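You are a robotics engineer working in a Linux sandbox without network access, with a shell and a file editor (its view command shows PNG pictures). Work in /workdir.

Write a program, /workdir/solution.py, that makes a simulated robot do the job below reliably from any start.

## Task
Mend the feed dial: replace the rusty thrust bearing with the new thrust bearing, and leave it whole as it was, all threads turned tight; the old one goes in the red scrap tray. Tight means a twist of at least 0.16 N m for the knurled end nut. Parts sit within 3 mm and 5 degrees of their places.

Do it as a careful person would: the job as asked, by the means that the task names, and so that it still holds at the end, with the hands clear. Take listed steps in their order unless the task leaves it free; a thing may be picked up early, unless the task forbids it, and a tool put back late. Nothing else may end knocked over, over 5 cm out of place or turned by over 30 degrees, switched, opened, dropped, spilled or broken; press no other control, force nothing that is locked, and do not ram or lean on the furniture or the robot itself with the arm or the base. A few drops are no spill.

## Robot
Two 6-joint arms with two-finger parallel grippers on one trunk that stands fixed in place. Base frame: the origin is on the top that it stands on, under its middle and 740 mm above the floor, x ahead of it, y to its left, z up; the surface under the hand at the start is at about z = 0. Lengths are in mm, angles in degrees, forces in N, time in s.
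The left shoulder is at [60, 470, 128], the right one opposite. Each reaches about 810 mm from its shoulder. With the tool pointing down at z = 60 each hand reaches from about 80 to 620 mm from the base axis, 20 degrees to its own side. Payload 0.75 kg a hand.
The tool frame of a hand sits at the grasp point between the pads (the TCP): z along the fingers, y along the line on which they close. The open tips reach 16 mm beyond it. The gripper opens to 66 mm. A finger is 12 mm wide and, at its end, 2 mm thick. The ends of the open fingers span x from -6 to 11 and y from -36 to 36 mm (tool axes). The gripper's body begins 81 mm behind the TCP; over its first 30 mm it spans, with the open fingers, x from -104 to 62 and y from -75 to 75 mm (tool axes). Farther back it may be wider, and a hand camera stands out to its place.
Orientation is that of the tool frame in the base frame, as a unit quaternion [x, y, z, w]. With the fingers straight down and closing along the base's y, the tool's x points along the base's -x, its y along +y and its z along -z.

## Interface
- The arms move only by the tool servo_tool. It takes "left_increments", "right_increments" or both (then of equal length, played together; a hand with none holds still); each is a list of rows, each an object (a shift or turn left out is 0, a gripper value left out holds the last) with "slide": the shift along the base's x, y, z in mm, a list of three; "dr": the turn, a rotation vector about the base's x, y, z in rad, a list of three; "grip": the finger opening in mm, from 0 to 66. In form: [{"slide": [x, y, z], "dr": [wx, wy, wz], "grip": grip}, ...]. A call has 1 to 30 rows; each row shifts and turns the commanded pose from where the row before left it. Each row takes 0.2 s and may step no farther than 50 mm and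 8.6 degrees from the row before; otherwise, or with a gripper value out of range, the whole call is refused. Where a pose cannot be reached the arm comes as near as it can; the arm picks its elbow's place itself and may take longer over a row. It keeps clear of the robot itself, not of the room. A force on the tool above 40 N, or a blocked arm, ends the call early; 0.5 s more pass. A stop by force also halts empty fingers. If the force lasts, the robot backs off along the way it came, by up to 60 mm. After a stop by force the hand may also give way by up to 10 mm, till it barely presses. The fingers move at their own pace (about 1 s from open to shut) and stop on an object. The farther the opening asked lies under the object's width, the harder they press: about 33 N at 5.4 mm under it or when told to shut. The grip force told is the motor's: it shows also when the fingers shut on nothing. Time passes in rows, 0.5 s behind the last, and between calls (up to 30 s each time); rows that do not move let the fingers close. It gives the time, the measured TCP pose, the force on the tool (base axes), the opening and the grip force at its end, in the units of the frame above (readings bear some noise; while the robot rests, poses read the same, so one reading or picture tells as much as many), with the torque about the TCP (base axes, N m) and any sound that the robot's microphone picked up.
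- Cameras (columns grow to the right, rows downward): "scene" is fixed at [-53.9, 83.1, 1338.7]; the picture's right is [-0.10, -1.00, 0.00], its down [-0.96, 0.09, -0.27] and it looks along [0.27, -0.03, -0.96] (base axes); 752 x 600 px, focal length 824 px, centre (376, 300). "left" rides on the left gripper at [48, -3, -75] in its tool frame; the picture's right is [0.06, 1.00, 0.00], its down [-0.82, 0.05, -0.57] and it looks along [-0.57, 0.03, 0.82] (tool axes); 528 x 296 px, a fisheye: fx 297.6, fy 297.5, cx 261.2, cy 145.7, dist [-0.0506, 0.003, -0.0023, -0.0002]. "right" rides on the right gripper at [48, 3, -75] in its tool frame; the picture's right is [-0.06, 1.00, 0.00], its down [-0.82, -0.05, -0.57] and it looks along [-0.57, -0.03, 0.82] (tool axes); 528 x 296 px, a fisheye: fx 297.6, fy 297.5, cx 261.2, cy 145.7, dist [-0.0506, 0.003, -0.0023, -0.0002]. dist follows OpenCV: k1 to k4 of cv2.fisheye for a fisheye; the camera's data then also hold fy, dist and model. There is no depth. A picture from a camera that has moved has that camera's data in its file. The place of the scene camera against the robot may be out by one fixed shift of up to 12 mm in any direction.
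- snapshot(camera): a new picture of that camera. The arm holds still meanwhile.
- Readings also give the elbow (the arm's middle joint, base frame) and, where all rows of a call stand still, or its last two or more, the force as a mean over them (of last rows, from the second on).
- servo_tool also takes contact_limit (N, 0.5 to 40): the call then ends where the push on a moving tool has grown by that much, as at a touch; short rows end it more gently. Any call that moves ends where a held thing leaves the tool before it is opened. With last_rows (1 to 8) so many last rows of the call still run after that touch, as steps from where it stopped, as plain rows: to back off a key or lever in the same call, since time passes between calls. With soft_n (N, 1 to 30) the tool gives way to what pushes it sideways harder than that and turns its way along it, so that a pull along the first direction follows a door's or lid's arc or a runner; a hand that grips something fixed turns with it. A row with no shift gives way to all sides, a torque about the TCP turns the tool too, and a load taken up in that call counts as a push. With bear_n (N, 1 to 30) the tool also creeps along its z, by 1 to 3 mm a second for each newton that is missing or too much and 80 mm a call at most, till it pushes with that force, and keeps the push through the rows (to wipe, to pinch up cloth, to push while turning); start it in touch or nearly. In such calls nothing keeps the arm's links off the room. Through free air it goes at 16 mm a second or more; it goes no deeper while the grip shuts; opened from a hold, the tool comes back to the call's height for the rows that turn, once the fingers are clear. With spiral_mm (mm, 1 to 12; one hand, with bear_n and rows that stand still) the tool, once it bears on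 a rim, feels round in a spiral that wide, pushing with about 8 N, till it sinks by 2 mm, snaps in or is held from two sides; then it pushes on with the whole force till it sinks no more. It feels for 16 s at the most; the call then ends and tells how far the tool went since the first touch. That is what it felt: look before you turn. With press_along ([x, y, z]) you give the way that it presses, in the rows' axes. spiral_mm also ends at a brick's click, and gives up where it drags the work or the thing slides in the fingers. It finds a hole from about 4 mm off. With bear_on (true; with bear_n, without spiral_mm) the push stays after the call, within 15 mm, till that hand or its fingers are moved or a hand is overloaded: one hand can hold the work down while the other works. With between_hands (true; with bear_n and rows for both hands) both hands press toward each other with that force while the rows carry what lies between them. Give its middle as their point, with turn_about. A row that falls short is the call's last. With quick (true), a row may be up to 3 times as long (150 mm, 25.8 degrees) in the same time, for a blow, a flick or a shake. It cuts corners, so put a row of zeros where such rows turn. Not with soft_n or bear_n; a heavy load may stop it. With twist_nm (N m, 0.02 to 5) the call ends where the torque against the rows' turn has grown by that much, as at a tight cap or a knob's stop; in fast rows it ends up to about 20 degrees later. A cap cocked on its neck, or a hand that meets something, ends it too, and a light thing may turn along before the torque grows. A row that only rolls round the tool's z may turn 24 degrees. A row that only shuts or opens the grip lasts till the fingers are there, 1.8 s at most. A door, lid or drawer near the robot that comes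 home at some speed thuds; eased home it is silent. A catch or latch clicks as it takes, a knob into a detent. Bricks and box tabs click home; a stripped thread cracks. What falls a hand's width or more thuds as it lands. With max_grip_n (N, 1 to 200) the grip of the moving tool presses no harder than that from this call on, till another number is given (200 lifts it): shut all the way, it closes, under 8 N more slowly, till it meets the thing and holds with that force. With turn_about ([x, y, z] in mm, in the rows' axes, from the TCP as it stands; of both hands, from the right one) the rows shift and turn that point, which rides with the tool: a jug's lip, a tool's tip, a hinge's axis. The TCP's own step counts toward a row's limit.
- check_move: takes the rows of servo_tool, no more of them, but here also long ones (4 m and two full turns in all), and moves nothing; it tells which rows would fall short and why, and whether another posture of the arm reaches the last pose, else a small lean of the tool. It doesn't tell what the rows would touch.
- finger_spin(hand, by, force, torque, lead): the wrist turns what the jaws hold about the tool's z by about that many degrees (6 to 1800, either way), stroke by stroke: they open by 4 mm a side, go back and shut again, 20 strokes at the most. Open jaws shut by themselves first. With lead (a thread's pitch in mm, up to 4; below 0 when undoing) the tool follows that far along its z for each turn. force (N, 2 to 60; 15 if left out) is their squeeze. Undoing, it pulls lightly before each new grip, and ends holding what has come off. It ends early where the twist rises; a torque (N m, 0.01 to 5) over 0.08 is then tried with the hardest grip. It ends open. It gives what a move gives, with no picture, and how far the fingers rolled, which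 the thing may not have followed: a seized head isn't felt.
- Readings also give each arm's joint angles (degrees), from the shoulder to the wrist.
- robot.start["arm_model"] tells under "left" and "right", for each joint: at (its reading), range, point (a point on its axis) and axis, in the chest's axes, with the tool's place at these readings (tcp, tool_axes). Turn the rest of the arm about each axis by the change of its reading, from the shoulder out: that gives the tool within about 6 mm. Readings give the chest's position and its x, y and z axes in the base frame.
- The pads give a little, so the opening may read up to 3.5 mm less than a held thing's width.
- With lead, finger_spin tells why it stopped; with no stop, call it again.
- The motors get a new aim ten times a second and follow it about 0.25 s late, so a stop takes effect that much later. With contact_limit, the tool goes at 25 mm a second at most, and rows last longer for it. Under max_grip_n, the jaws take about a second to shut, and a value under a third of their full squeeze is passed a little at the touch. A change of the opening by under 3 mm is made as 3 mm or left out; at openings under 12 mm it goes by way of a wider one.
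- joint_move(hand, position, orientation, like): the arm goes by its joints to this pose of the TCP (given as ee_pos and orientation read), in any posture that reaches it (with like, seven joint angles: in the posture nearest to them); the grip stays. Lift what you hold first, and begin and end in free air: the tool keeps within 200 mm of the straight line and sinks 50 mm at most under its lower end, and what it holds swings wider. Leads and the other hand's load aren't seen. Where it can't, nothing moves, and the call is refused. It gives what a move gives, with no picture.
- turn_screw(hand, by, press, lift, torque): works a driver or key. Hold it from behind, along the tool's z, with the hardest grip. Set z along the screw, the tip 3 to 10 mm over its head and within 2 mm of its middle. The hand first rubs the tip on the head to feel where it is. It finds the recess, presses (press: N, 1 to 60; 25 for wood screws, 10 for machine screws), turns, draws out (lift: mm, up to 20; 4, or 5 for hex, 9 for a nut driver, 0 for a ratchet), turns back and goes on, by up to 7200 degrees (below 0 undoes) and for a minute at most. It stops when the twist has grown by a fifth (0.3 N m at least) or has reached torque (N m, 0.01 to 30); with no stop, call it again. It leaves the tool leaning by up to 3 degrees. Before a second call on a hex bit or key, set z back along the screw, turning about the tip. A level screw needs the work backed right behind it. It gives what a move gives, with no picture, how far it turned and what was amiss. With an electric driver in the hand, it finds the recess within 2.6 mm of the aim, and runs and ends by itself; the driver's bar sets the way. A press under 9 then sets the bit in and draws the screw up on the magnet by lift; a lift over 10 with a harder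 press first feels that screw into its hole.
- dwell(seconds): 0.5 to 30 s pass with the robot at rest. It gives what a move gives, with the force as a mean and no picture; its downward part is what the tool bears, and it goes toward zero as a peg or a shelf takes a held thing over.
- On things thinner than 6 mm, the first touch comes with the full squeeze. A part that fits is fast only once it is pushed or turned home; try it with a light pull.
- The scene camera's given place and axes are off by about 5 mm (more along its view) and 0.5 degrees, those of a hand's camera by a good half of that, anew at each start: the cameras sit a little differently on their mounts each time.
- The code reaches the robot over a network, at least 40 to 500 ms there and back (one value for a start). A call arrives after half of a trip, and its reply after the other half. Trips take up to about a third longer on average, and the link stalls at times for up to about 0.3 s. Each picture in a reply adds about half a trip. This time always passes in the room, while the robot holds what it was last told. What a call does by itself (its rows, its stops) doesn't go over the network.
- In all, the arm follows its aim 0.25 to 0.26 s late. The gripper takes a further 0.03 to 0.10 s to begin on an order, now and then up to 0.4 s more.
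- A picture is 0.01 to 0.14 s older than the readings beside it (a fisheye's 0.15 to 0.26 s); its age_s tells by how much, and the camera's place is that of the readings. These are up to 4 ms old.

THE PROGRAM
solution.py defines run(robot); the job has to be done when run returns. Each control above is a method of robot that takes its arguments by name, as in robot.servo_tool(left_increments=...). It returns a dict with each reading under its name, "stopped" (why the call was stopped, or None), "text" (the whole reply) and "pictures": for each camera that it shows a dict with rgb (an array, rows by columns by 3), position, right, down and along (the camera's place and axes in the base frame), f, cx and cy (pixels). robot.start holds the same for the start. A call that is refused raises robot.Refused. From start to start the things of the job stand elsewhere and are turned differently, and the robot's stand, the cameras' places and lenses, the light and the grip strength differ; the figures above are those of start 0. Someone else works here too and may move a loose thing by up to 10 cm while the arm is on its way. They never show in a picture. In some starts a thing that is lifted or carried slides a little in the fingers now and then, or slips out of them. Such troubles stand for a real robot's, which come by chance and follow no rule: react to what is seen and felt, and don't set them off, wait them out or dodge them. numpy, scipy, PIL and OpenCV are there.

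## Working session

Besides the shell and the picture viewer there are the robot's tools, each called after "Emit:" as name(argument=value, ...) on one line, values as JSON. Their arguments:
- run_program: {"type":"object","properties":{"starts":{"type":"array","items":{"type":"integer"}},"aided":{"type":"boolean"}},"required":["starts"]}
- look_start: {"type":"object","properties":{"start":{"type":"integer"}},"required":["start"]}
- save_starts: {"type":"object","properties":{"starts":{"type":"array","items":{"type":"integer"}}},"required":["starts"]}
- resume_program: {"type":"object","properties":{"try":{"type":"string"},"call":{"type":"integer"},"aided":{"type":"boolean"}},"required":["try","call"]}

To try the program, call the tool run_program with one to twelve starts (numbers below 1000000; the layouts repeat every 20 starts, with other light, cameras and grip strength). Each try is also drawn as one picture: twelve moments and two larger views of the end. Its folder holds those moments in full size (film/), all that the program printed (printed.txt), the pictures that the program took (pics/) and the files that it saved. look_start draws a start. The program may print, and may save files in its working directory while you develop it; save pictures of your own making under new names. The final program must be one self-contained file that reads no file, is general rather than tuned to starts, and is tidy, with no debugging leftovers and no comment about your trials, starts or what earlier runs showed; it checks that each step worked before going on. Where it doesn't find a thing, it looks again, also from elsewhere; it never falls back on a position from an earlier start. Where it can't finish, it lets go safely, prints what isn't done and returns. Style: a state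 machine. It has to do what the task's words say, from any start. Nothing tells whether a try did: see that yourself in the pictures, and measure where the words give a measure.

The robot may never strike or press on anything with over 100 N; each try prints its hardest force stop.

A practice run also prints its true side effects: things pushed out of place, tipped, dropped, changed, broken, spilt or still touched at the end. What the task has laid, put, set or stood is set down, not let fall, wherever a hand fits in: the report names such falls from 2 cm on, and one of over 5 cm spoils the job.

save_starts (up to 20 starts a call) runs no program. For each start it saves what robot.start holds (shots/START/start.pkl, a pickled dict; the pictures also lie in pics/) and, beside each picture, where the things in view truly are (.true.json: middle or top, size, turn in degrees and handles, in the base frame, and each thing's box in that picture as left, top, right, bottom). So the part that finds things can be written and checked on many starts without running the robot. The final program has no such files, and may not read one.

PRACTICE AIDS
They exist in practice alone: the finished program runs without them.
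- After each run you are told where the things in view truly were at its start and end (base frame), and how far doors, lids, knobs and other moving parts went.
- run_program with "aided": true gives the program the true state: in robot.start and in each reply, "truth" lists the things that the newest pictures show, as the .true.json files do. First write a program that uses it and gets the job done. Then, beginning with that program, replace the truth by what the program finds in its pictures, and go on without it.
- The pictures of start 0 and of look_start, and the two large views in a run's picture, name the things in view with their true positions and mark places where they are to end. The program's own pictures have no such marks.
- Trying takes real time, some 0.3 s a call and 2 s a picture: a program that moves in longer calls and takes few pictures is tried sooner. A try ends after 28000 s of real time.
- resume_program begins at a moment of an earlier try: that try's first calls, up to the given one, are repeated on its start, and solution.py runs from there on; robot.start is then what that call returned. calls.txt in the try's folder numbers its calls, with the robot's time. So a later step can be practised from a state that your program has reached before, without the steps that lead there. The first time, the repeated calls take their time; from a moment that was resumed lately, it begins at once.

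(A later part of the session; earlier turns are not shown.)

View /workdir/pics/m1.png

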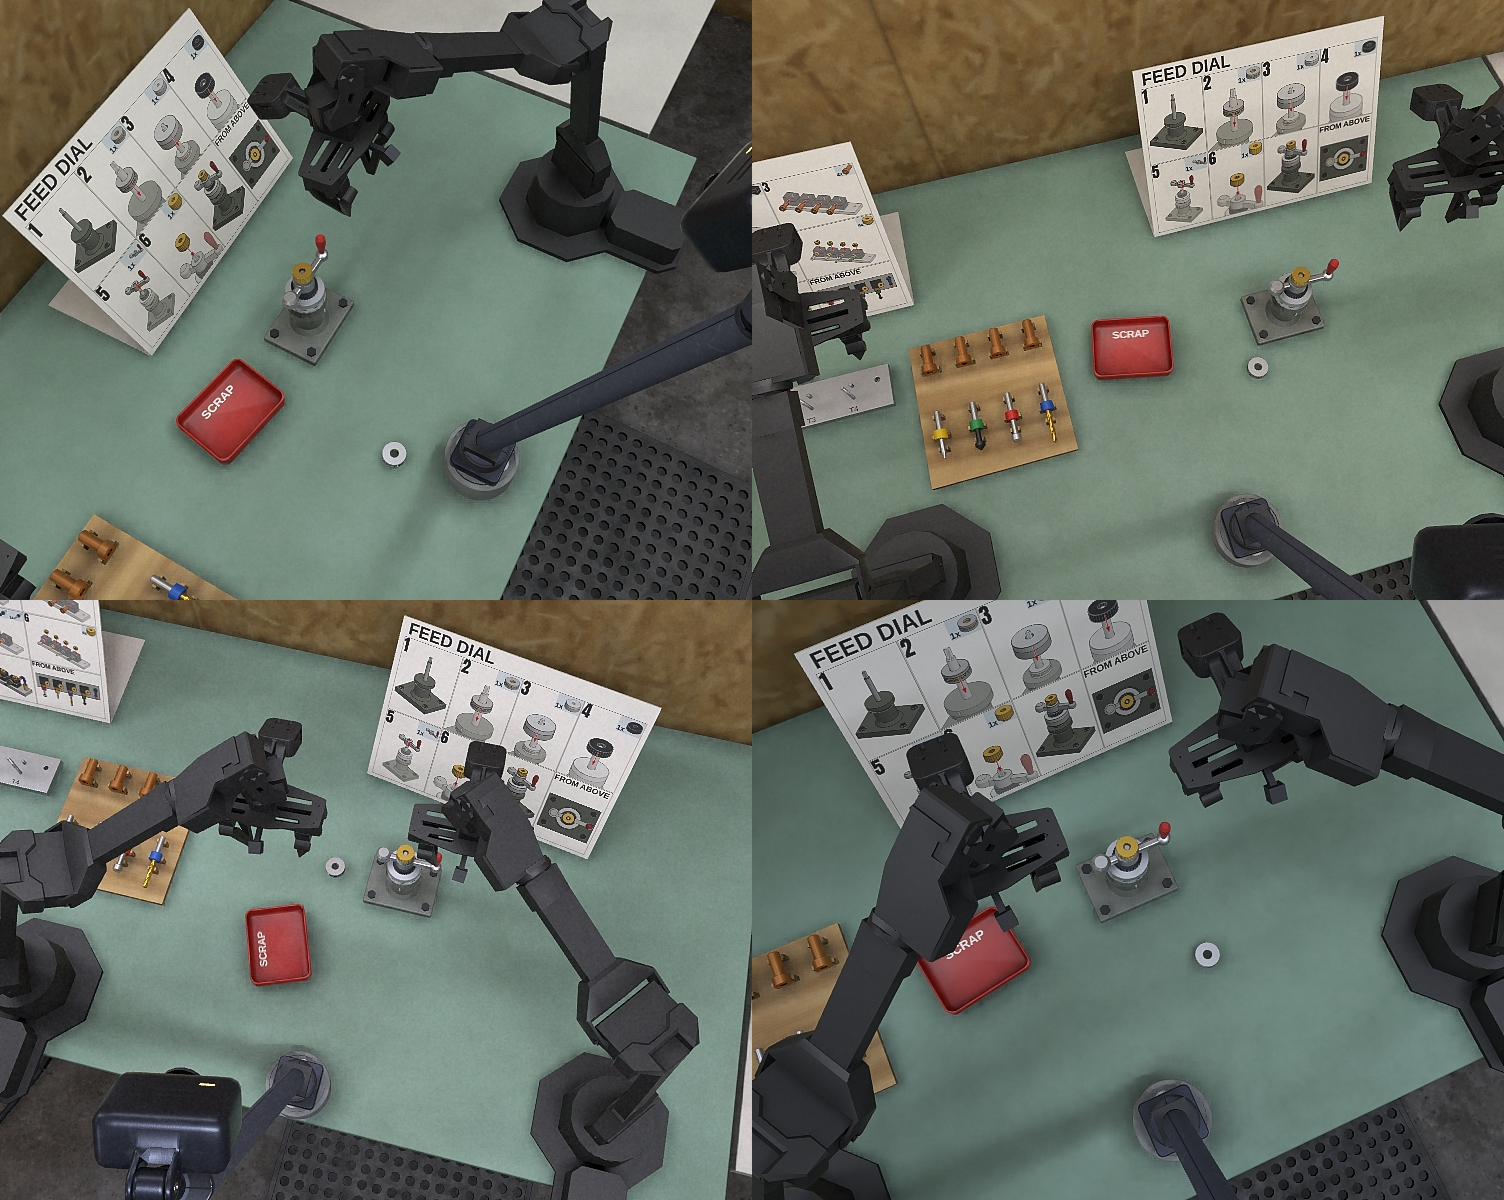

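View /workdir/pics/m2.png

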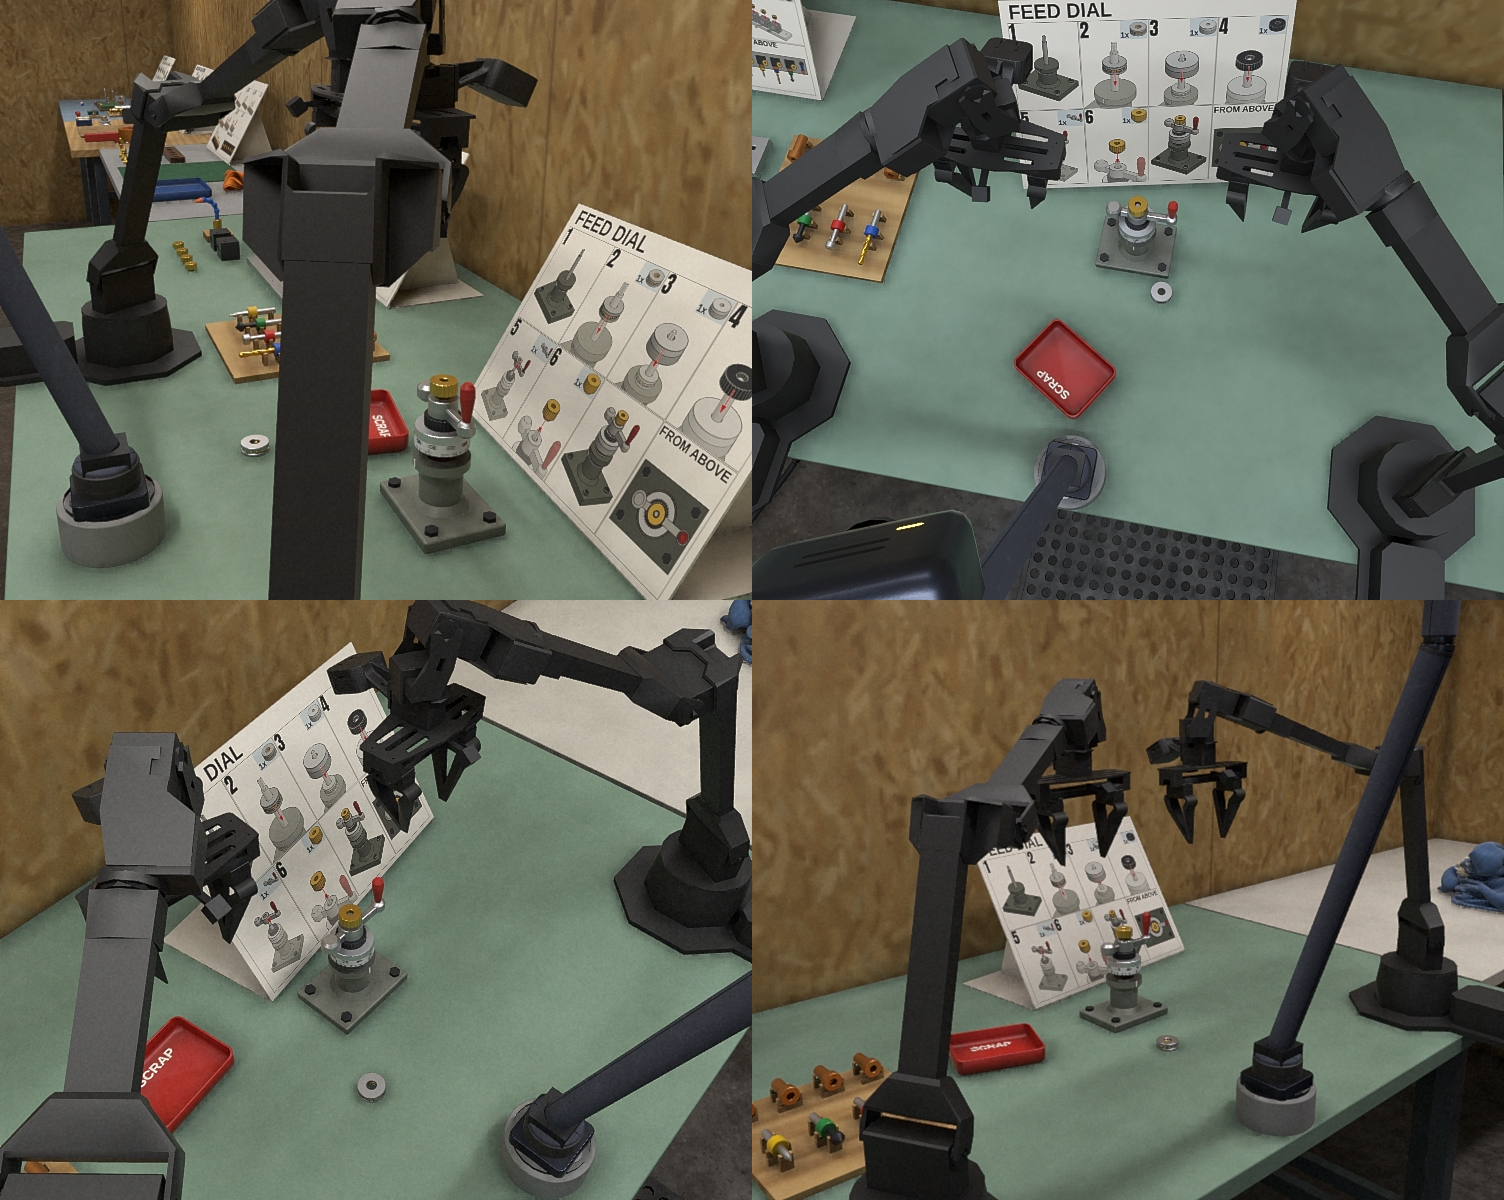

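View /workdir/pics/m3.png

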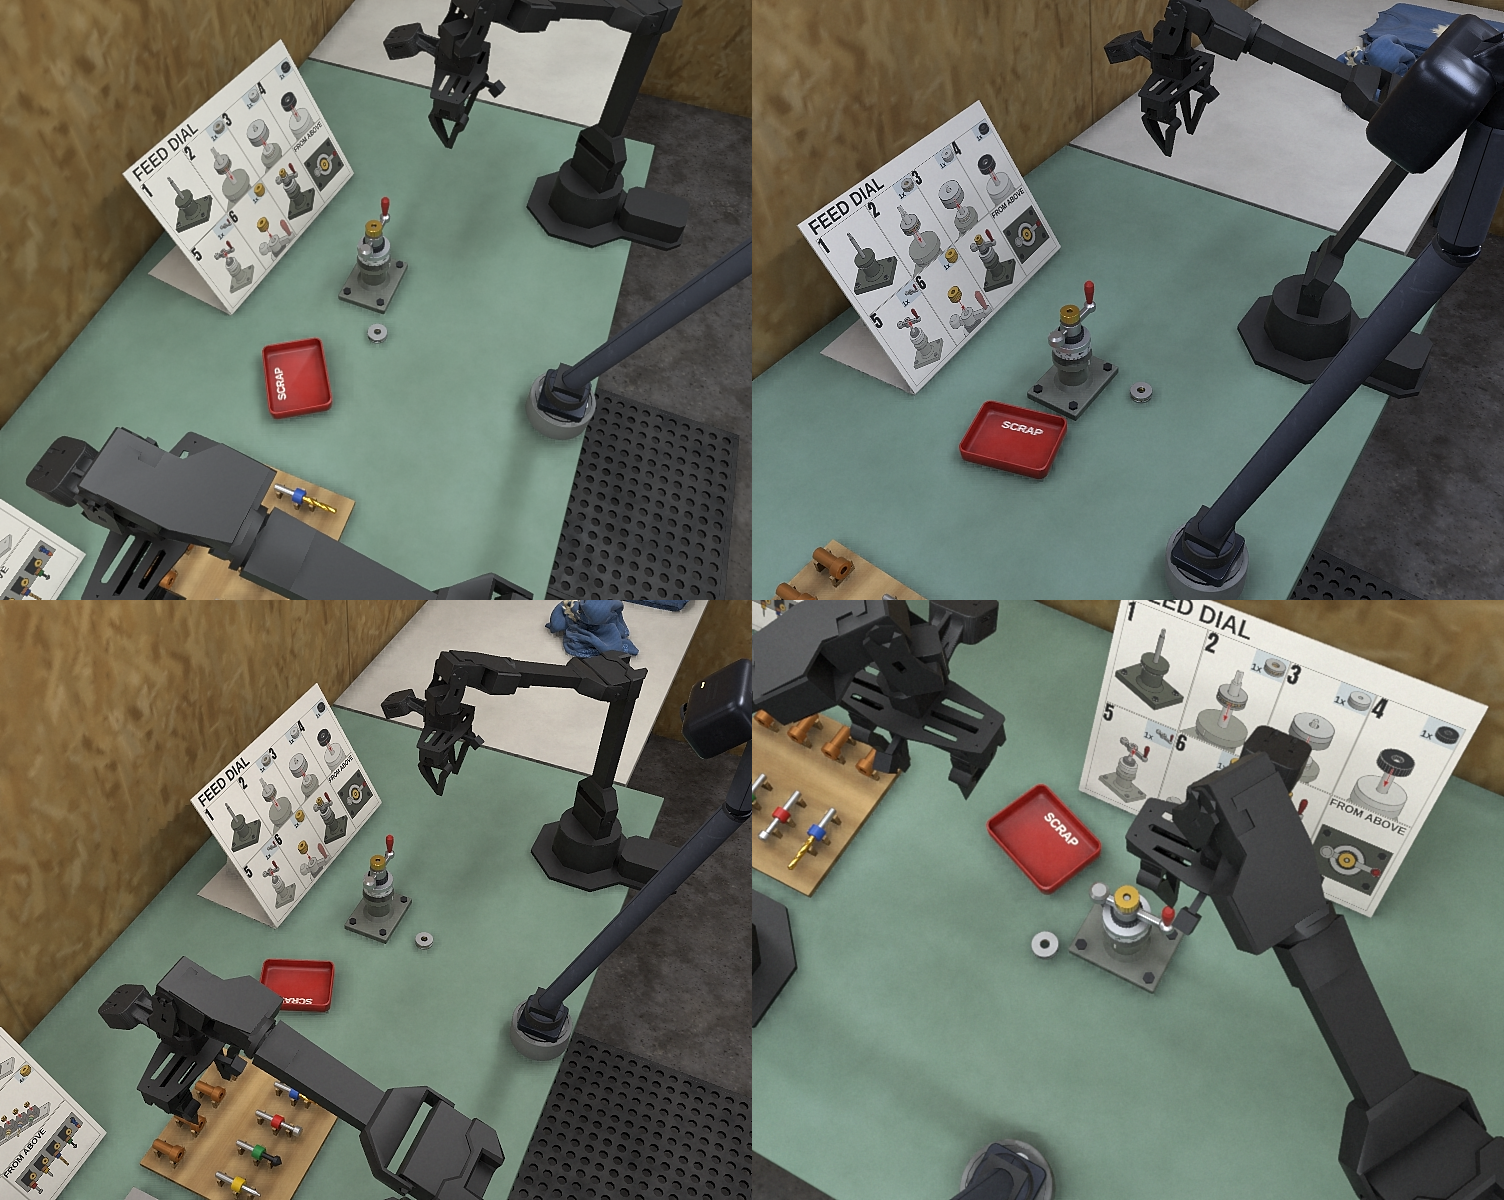

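View /workdir/pics/m4.png

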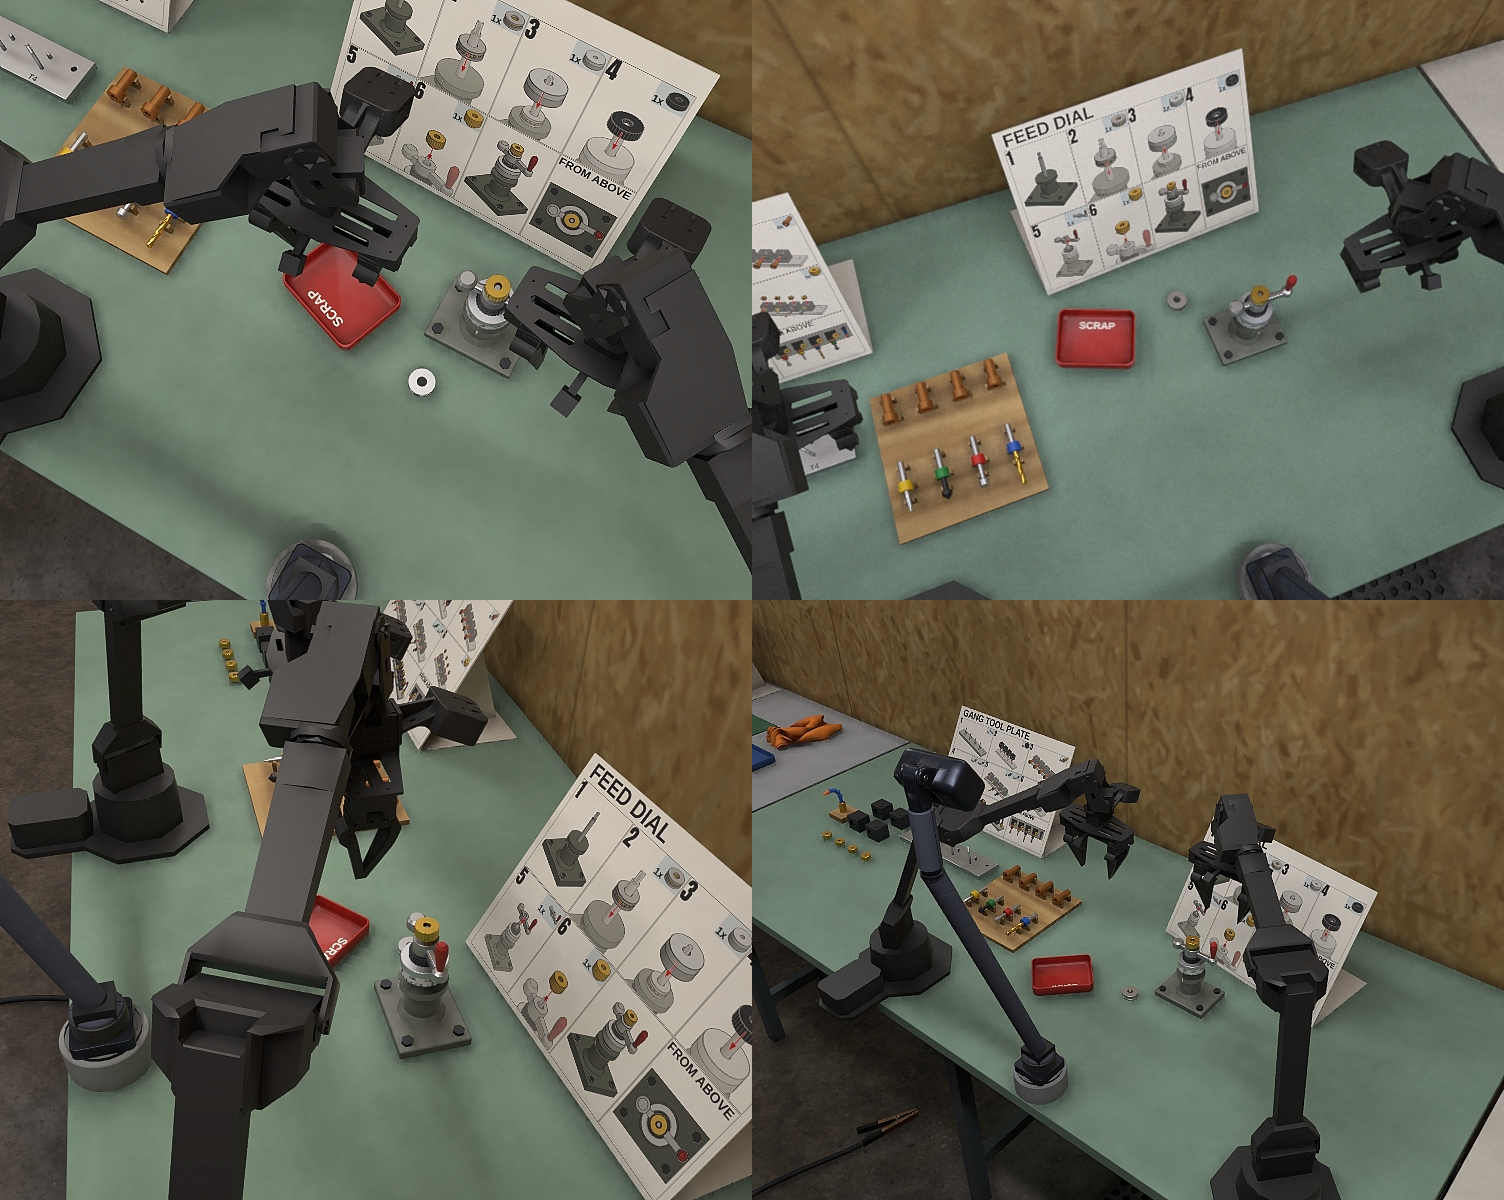

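```bash
cd /workdir; python3 -c "
from PIL import Image
W=Image.new('RGB',(1500,1100))
a=Image.open('shots/8/pics/000_scene.png')
W.paste(a.crop((370,360,520,570)).resize((750,1050),Image.BICUBIC),(0,0))
a=Image.open('shots/18/pics/000_scene.png')
W.paste(a.crop((360,290,490,470)).resize((750,1040),Image.BICUBIC),(750,0))
W.save('pics/z1.png')
a=Image.open('shots/7/pics/000_scene.png')
a.crop((30,0,440,230)).resize((1640,920),Image.BICUBIC).save('pics/z2.png')
a=Image.open('shots/8/pics/000_scene.png')
a.crop((460,200,752,600)).resize((876,1200),Image.BICUBIC).save('pics/z3.png')
"
```

```text
(no output)
```

View /workdir/pics/z1.png

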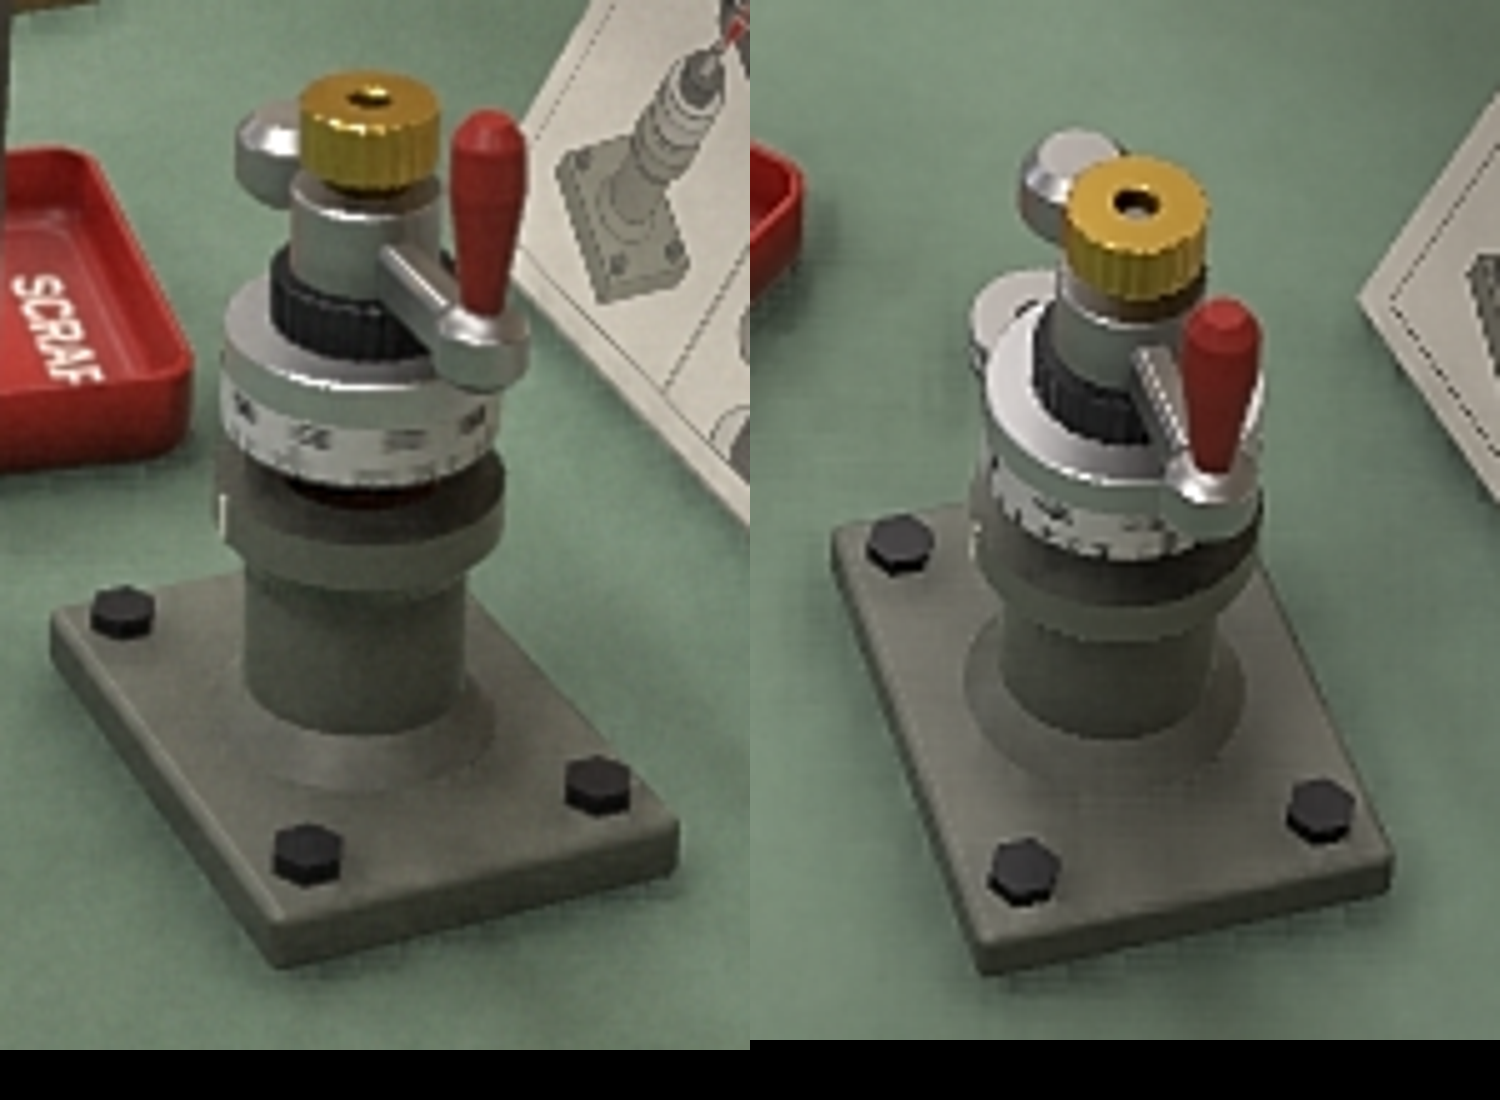

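View /workdir/pics/z2.png

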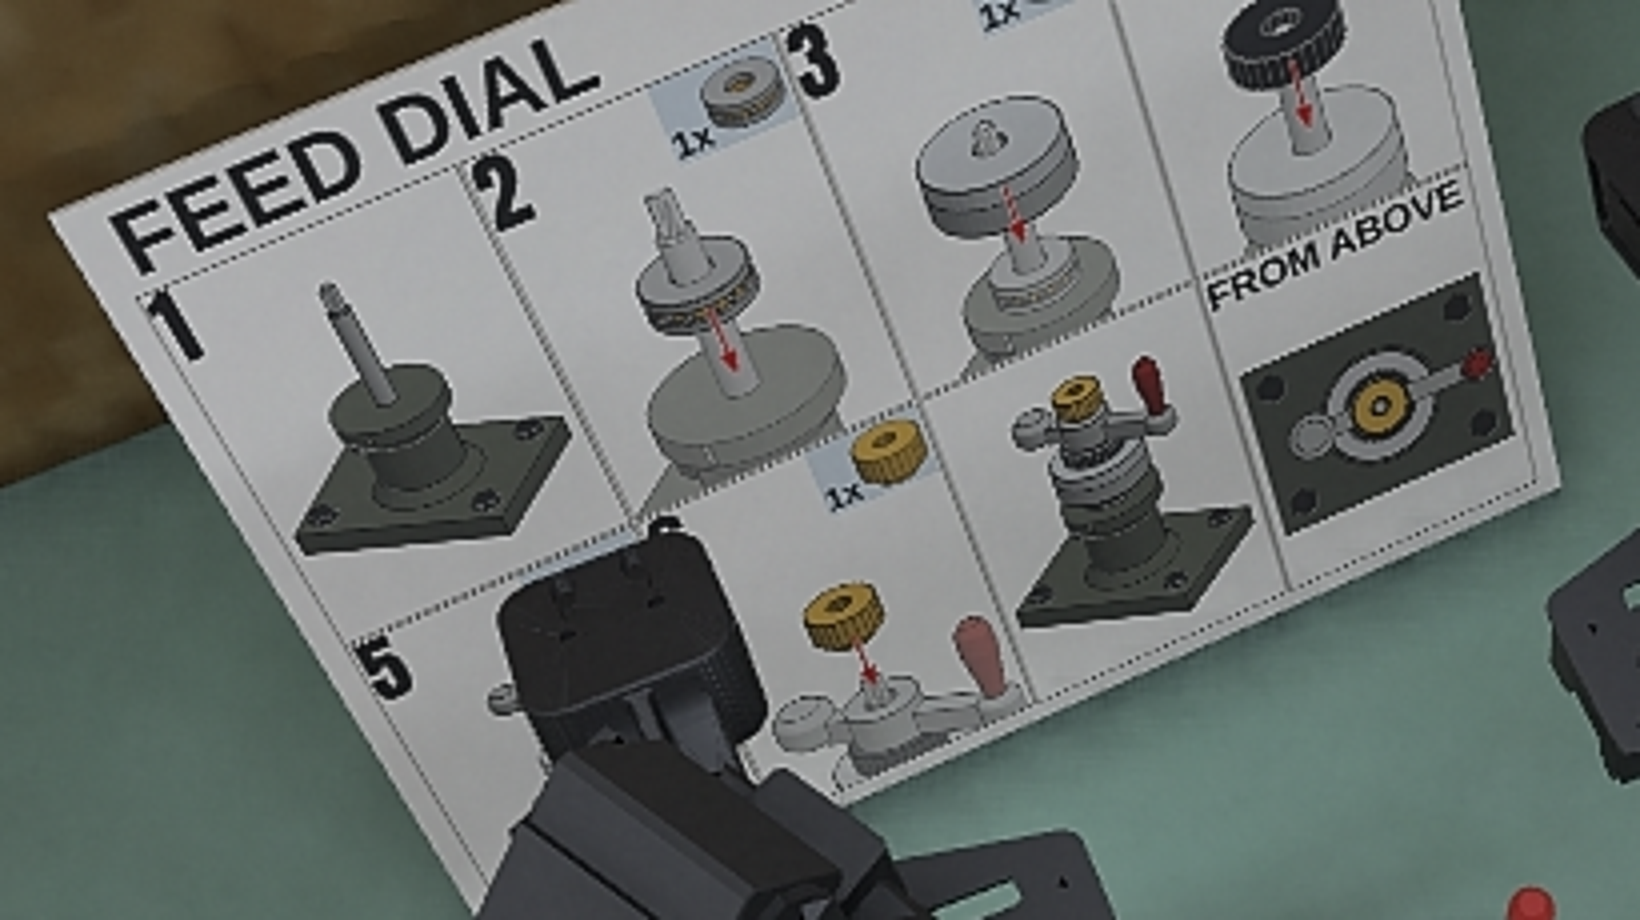

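```bash
cd /workdir; mkdir -p dev; cat > solution.py <<'EOF'
import numpy as np, os, sys, time, pickle
from scipy.spatial.transform import Rotation as Rot

def run(robot):
    print(os.getcwd(), os.listdir('.'), sys.version)
    print([m for m in dir(robot) if not m.startswith('_')])
    st = robot.start
    h = 'right'
    cmd_p = np.array(st[h+'_ee_pos']); cmd_R = Rot.from_quat(st[h+'_orientation'])
    D = Rot.from_quat([0,1,0,0])
    log = []
    def go(p, R, grip=None, step=25, still=2, **kw):
        nonlocal cmd_p, cmd_R
        d = np.array(p,float)-cmd_p; rv = (R*cmd_R.inv()).as_rotvec()
        n = int(max(1, np.ceil(np.linalg.norm(d)/step), np.ceil(np.degrees(np.linalg.norm(rv))/7)))
        rows = [dict(slide=list(d/n), dr=list(rv/n)) for _ in range(n)] + [dict() for _ in range(still)]
        if grip is not None:
            for r in rows: r['grip']=grip
        r = robot.servo_tool(**{h+'_increments': rows}, **kw)
        cmd_p = np.array(p,float); cmd_R = R
        e = np.array(r[h+'_ee_pos'])-cmd_p
        er = np.degrees((Rot.from_quat(r[h+'_orientation'])*R.inv()).as_rotvec())
        print('t',r['clock'],'cmd',np.round(cmd_p,1),'err',np.round(e,1),np.round(er,2),'F',r[h+'_force'],'T',r[h+'_wrist_torque'],'w',r[h+'_width'],r['stopped'], list(r.get('pictures',{})))
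        return r
    def snap(tag):
        r = robot.snapshot(camera=h)
        log.append((tag, r))
        return r
    dial = np.array([320,-80,0.])
    r = go(dial+[-20,0,240], D); print(r['text']); print(r.keys())
    r = snap('a'); print(r['text'])
    go(dial+[0,0,200], D); snap('b')
    go(dial+[0,0,180], D); snap('c')
    for w in (50,36,28,15,0):
        go(dial+[0,0,180], D, grip=w, still=6); snap('w%d'%w)
    go(dial+[0,0,200], D, grip=66)
    for k in range(6): go(dial+[k+1,0,200], D)
    for k in range(6): go(dial+[5-k,0,200], D)
    for k in range(6): go(dial+[0,k+1,200], D)
    for k in range(6): go(dial+[0,5-k,200], D)
    for k in range(6): go(dial+[0,0,201+k], D)
    for k in range(6): go(dial+[0,0,205-k], D)
    for a in (45,90,-45,-90):
        go(dial+[0,0,200], Rot.from_euler('z',a,degrees=True)*D); snap('yaw%d'%a)
    go(dial+[0,0,200], D)
    go(dial+[-80,0,200], D); snap('back')
    go(dial+[-100,0,130], D); snap('back2')
    print(robot.check_move(right_increments=[dict(slide=[150,300,0])])['text'])
    print(robot.dwell(seconds=1)['text'])
    pickle.dump(log, open('log.pkl','wb'))
EOF
```

```text
(no output)
```

Emit:
run_program(starts=[4], aided=true)

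```text
start 4: the program ran to its end; ended at 105 s after 68 calls; force stops 0; side effects: none; picture: runs/002_start4/film.png
truly, at the start (base frame, mm): new thrust bearing middle [109.0, 45.0, 6.0], turned 63.0 degrees; graduated drum middle [320.0, -80.0, 93.0], turned -90.0 degrees; black lock ring middle [320.0, -80.0, 110.0], turned -90.0 degrees; ball crank middle [320.0, -86.0, 143.0], turned -90.0 degrees; knurled end nut middle [320.0, -80.0, 144.0], turned -90.0 degrees; rusty thrust bearing middle [320.0, -80.0, 76.0], turned -90.0 degrees; red scrap tray top [341.0, 100.0, 4.0], turned 80.0 degrees; green countersink middle [259.0, 453.0, 30.0], turned -90.0 degrees; yellow center drill middle [261.0, 509.0, 30.0], turned -90.0 degrees; bronze reducing sleeve middle [388.0, 453.0, 30.0], turned -90.0 degrees; red bar stop middle [259.0, 397.0, 30.0], turned -90.0 degrees; bronze reducing sleeve middle [388.0, 509.0, 30.0], turned -90.0 degrees; bronze reducing sleeve middle [388.0, 397.0, 30.0], turned -90.0 degrees; tooling board middle [305.0, 425.0, 15.0], turned -90.0 degrees; blue twist drill middle [250.0, 341.0, 30.0], turned -90.0 degrees; bronze reducing sleeve middle [388.0, 341.0, 30.0], turned -90.0 degrees
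truly, at the end (base frame, mm): new thrust bearing middle [109.0, 45.0, 6.0], turned 63.0 degrees; graduated drum middle [320.0, -80.0, 93.0], turned -90.0 degrees; black lock ring middle [320.0, -80.0, 110.0], turned -90.0 degrees; ball crank middle [320.0, -86.0, 143.0], turned -90.0 degrees; knurled end nut middle [320.0, -80.0, 144.0], turned -90.0 degrees; rusty thrust bearing middle [320.0, -80.0, 76.0], turned -90.0 degrees; red scrap tray top [341.0, 100.0, 4.0], turned 80.0 degrees; red scrap tray middle [341.0, 100.0, 13.0], turned -100.0 degrees; green countersink middle [259.0, 453.0, 30.0], turned -90.0 degrees; yellow center drill middle [261.0, 509.0, 30.0], turned -90.0 degrees; bronze reducing sleeve middle [388.0, 453.0, 30.0], turned -90.0 degrees; red bar stop middle [259.0, 397.0, 30.0], turned -90.0 degrees; bronze reducing sleeve middle [388.0, 509.0, 30.0], turned -90.0 degrees; bronze reducing sleeve middle [388.0, 397.0, 30.0], turned -90.0 degrees; tooling board middle [305.0, 425.0, 15.0], turned -90.0 degrees; blue twist drill middle [250.0, 341.0, 30.0], turned -90.0 degrees
1] [-0.8   0.46 -0.23] F [-0.6, -2.7, -5.6] T [0.14, -0.18, 0.01] w 66.0 None []
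t 71.8 cmd [320. -80. 204.] err [-0.7 -0.7 -8.1] [-0.69  0.46 -0.23] F [8.0, 11.7, 4.4] T [-0.32, 0.09, -0.04] w 66.0 None []
t 73.3 cmd [320. -80. 203.] err [-0.5 -0.5 -7.1] [-0.69  0.46 -0.23] F [5.7, 8.7, 3.2] T [-0.32, 0.13, 0.0] w 66.0 None []
t 74.8 cmd [320. -80. 202.] err [-0.7 -0.5 -8.2] [-0.69  0.46 -0.23] F [8.5, 14.1, 5.0] T [-0.31, 0.04, -0.01] w 66.0 None []
t 76.3 cmd [320. -80. 201.] err [-0.4 -0.2 -7.2] [-0.57  0.46 -0.23] F [5.6, 9.8, 3.1] T [-0.31, 0.11, 0.0] w 66.0 None []
t 77.9 cmd [320. -80. 200.] err [-0.6 -0.5 -8. ] [-0.69  0.46 -0.23] F [9.8, 14.0, 4.7] T [-0.32, 0.11, -0.02] w 66.0 None []
t 80.6 cmd [320. -80. 200.] err [-1.4 -1.9 -7.2] [-0.57  1.38 -0.33] F [-2.3, -3.4, -5.2] T [0.18, -0.26, -0.05] w 66.0 None []
t 83.8 cmd [320. -80. 200.] err [-1.5 -2.  -0.9] [-0.41  1.54 -0.32] F [-8.0, -12.4, -5.6] T [0.26, -0.06, -0.01] w 66.0 None []
t 89.7 cmd [320. -80. 200.] err [ 0.1 -1.  -5.8] [-1.02 -0.07  0.18] F [-1.4, -3.0, -3.9] T [0.32, -0.11, 0.03] w 66.0 None []
t 93.0 cmd [320. -80. 200.] err [-1.4 -2.4 -4.8] [-1.7  -0.08  0.16] F [-0.6, -1.3, -2.3] T [-0.12, 0.02, 0.01] w 66.0 None []
t 97.4 cmd [320. -80. 200.] err [ 0.2 -0.9 -7.3] [-0.57  0.46 -0.11] F [4.3, 8.4, -0.7] T [0.0, -0.08, -0.01] w 66.0 None []
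t 99.6 cmd [240. -80. 200.] err [ 0.2 -1.8 -5. ] [-0.8   0.46  0.11] F [7.5, 14.6, 3.2] T [-0.23, 0.17, 0.03] w 66.0 None []
t 102.0 cmd [220. -80. 130.] err [-2.9 -5.1 -3.2] [-0.69  0.23  0.  ] F [4.6, 12.6, 1.1] T [-0.28, 0.17, 0.04] w 66.0 None []
right hand would fall short: row 1 (row 1: the arm is stretched; short by 182.0 mm and 0.0 degrees; no clear posture reaches the last pose from here)
clock: 104.8
left_ee_pos: [300.4, 469.3, 324.2]
left_orientation: [0.0, 1.0, 0.001, -0.006]
left_force: [0.3, -1.6, 0.8]
left_mean force: [-0.01, -0.66, 0.38]
left_wrist_torque: [0.12, 0.02, 0.05]
left_width: 66.0
left_finger_force: 0.0
left_joint angles: [0.2, -19.1, 0.0, 91.1, -0.1, 108.8, 0.1]
left_elbow: [17.9, 470.2, 431.2]
right_ee_pos: [217.1, -85.1, 126.8]
right_orientation: [0.0, 1.0, -0.006, -0.002]
right_force: [4.5, 12.6, 1.7]
right_mean force: [5.35, 12.06, 1.01]
right_wrist_torque: [-0.27, 0.19, 0.01]
right_width: 66.0
right_finger_force: 0.0
right_joint angles: [67.8, 13.7, 0.0, 91.6, 0.0, 75.5, 67.7]
right_elbow: [109.0, -350.9, 404.9]
chest position: [0.0, 0.0, 127.9]
chest axes: [[1.0, 0.0, 0.0], [0.0, 1.0, 0.0], [0.0, 0.0, 1.0]]
```

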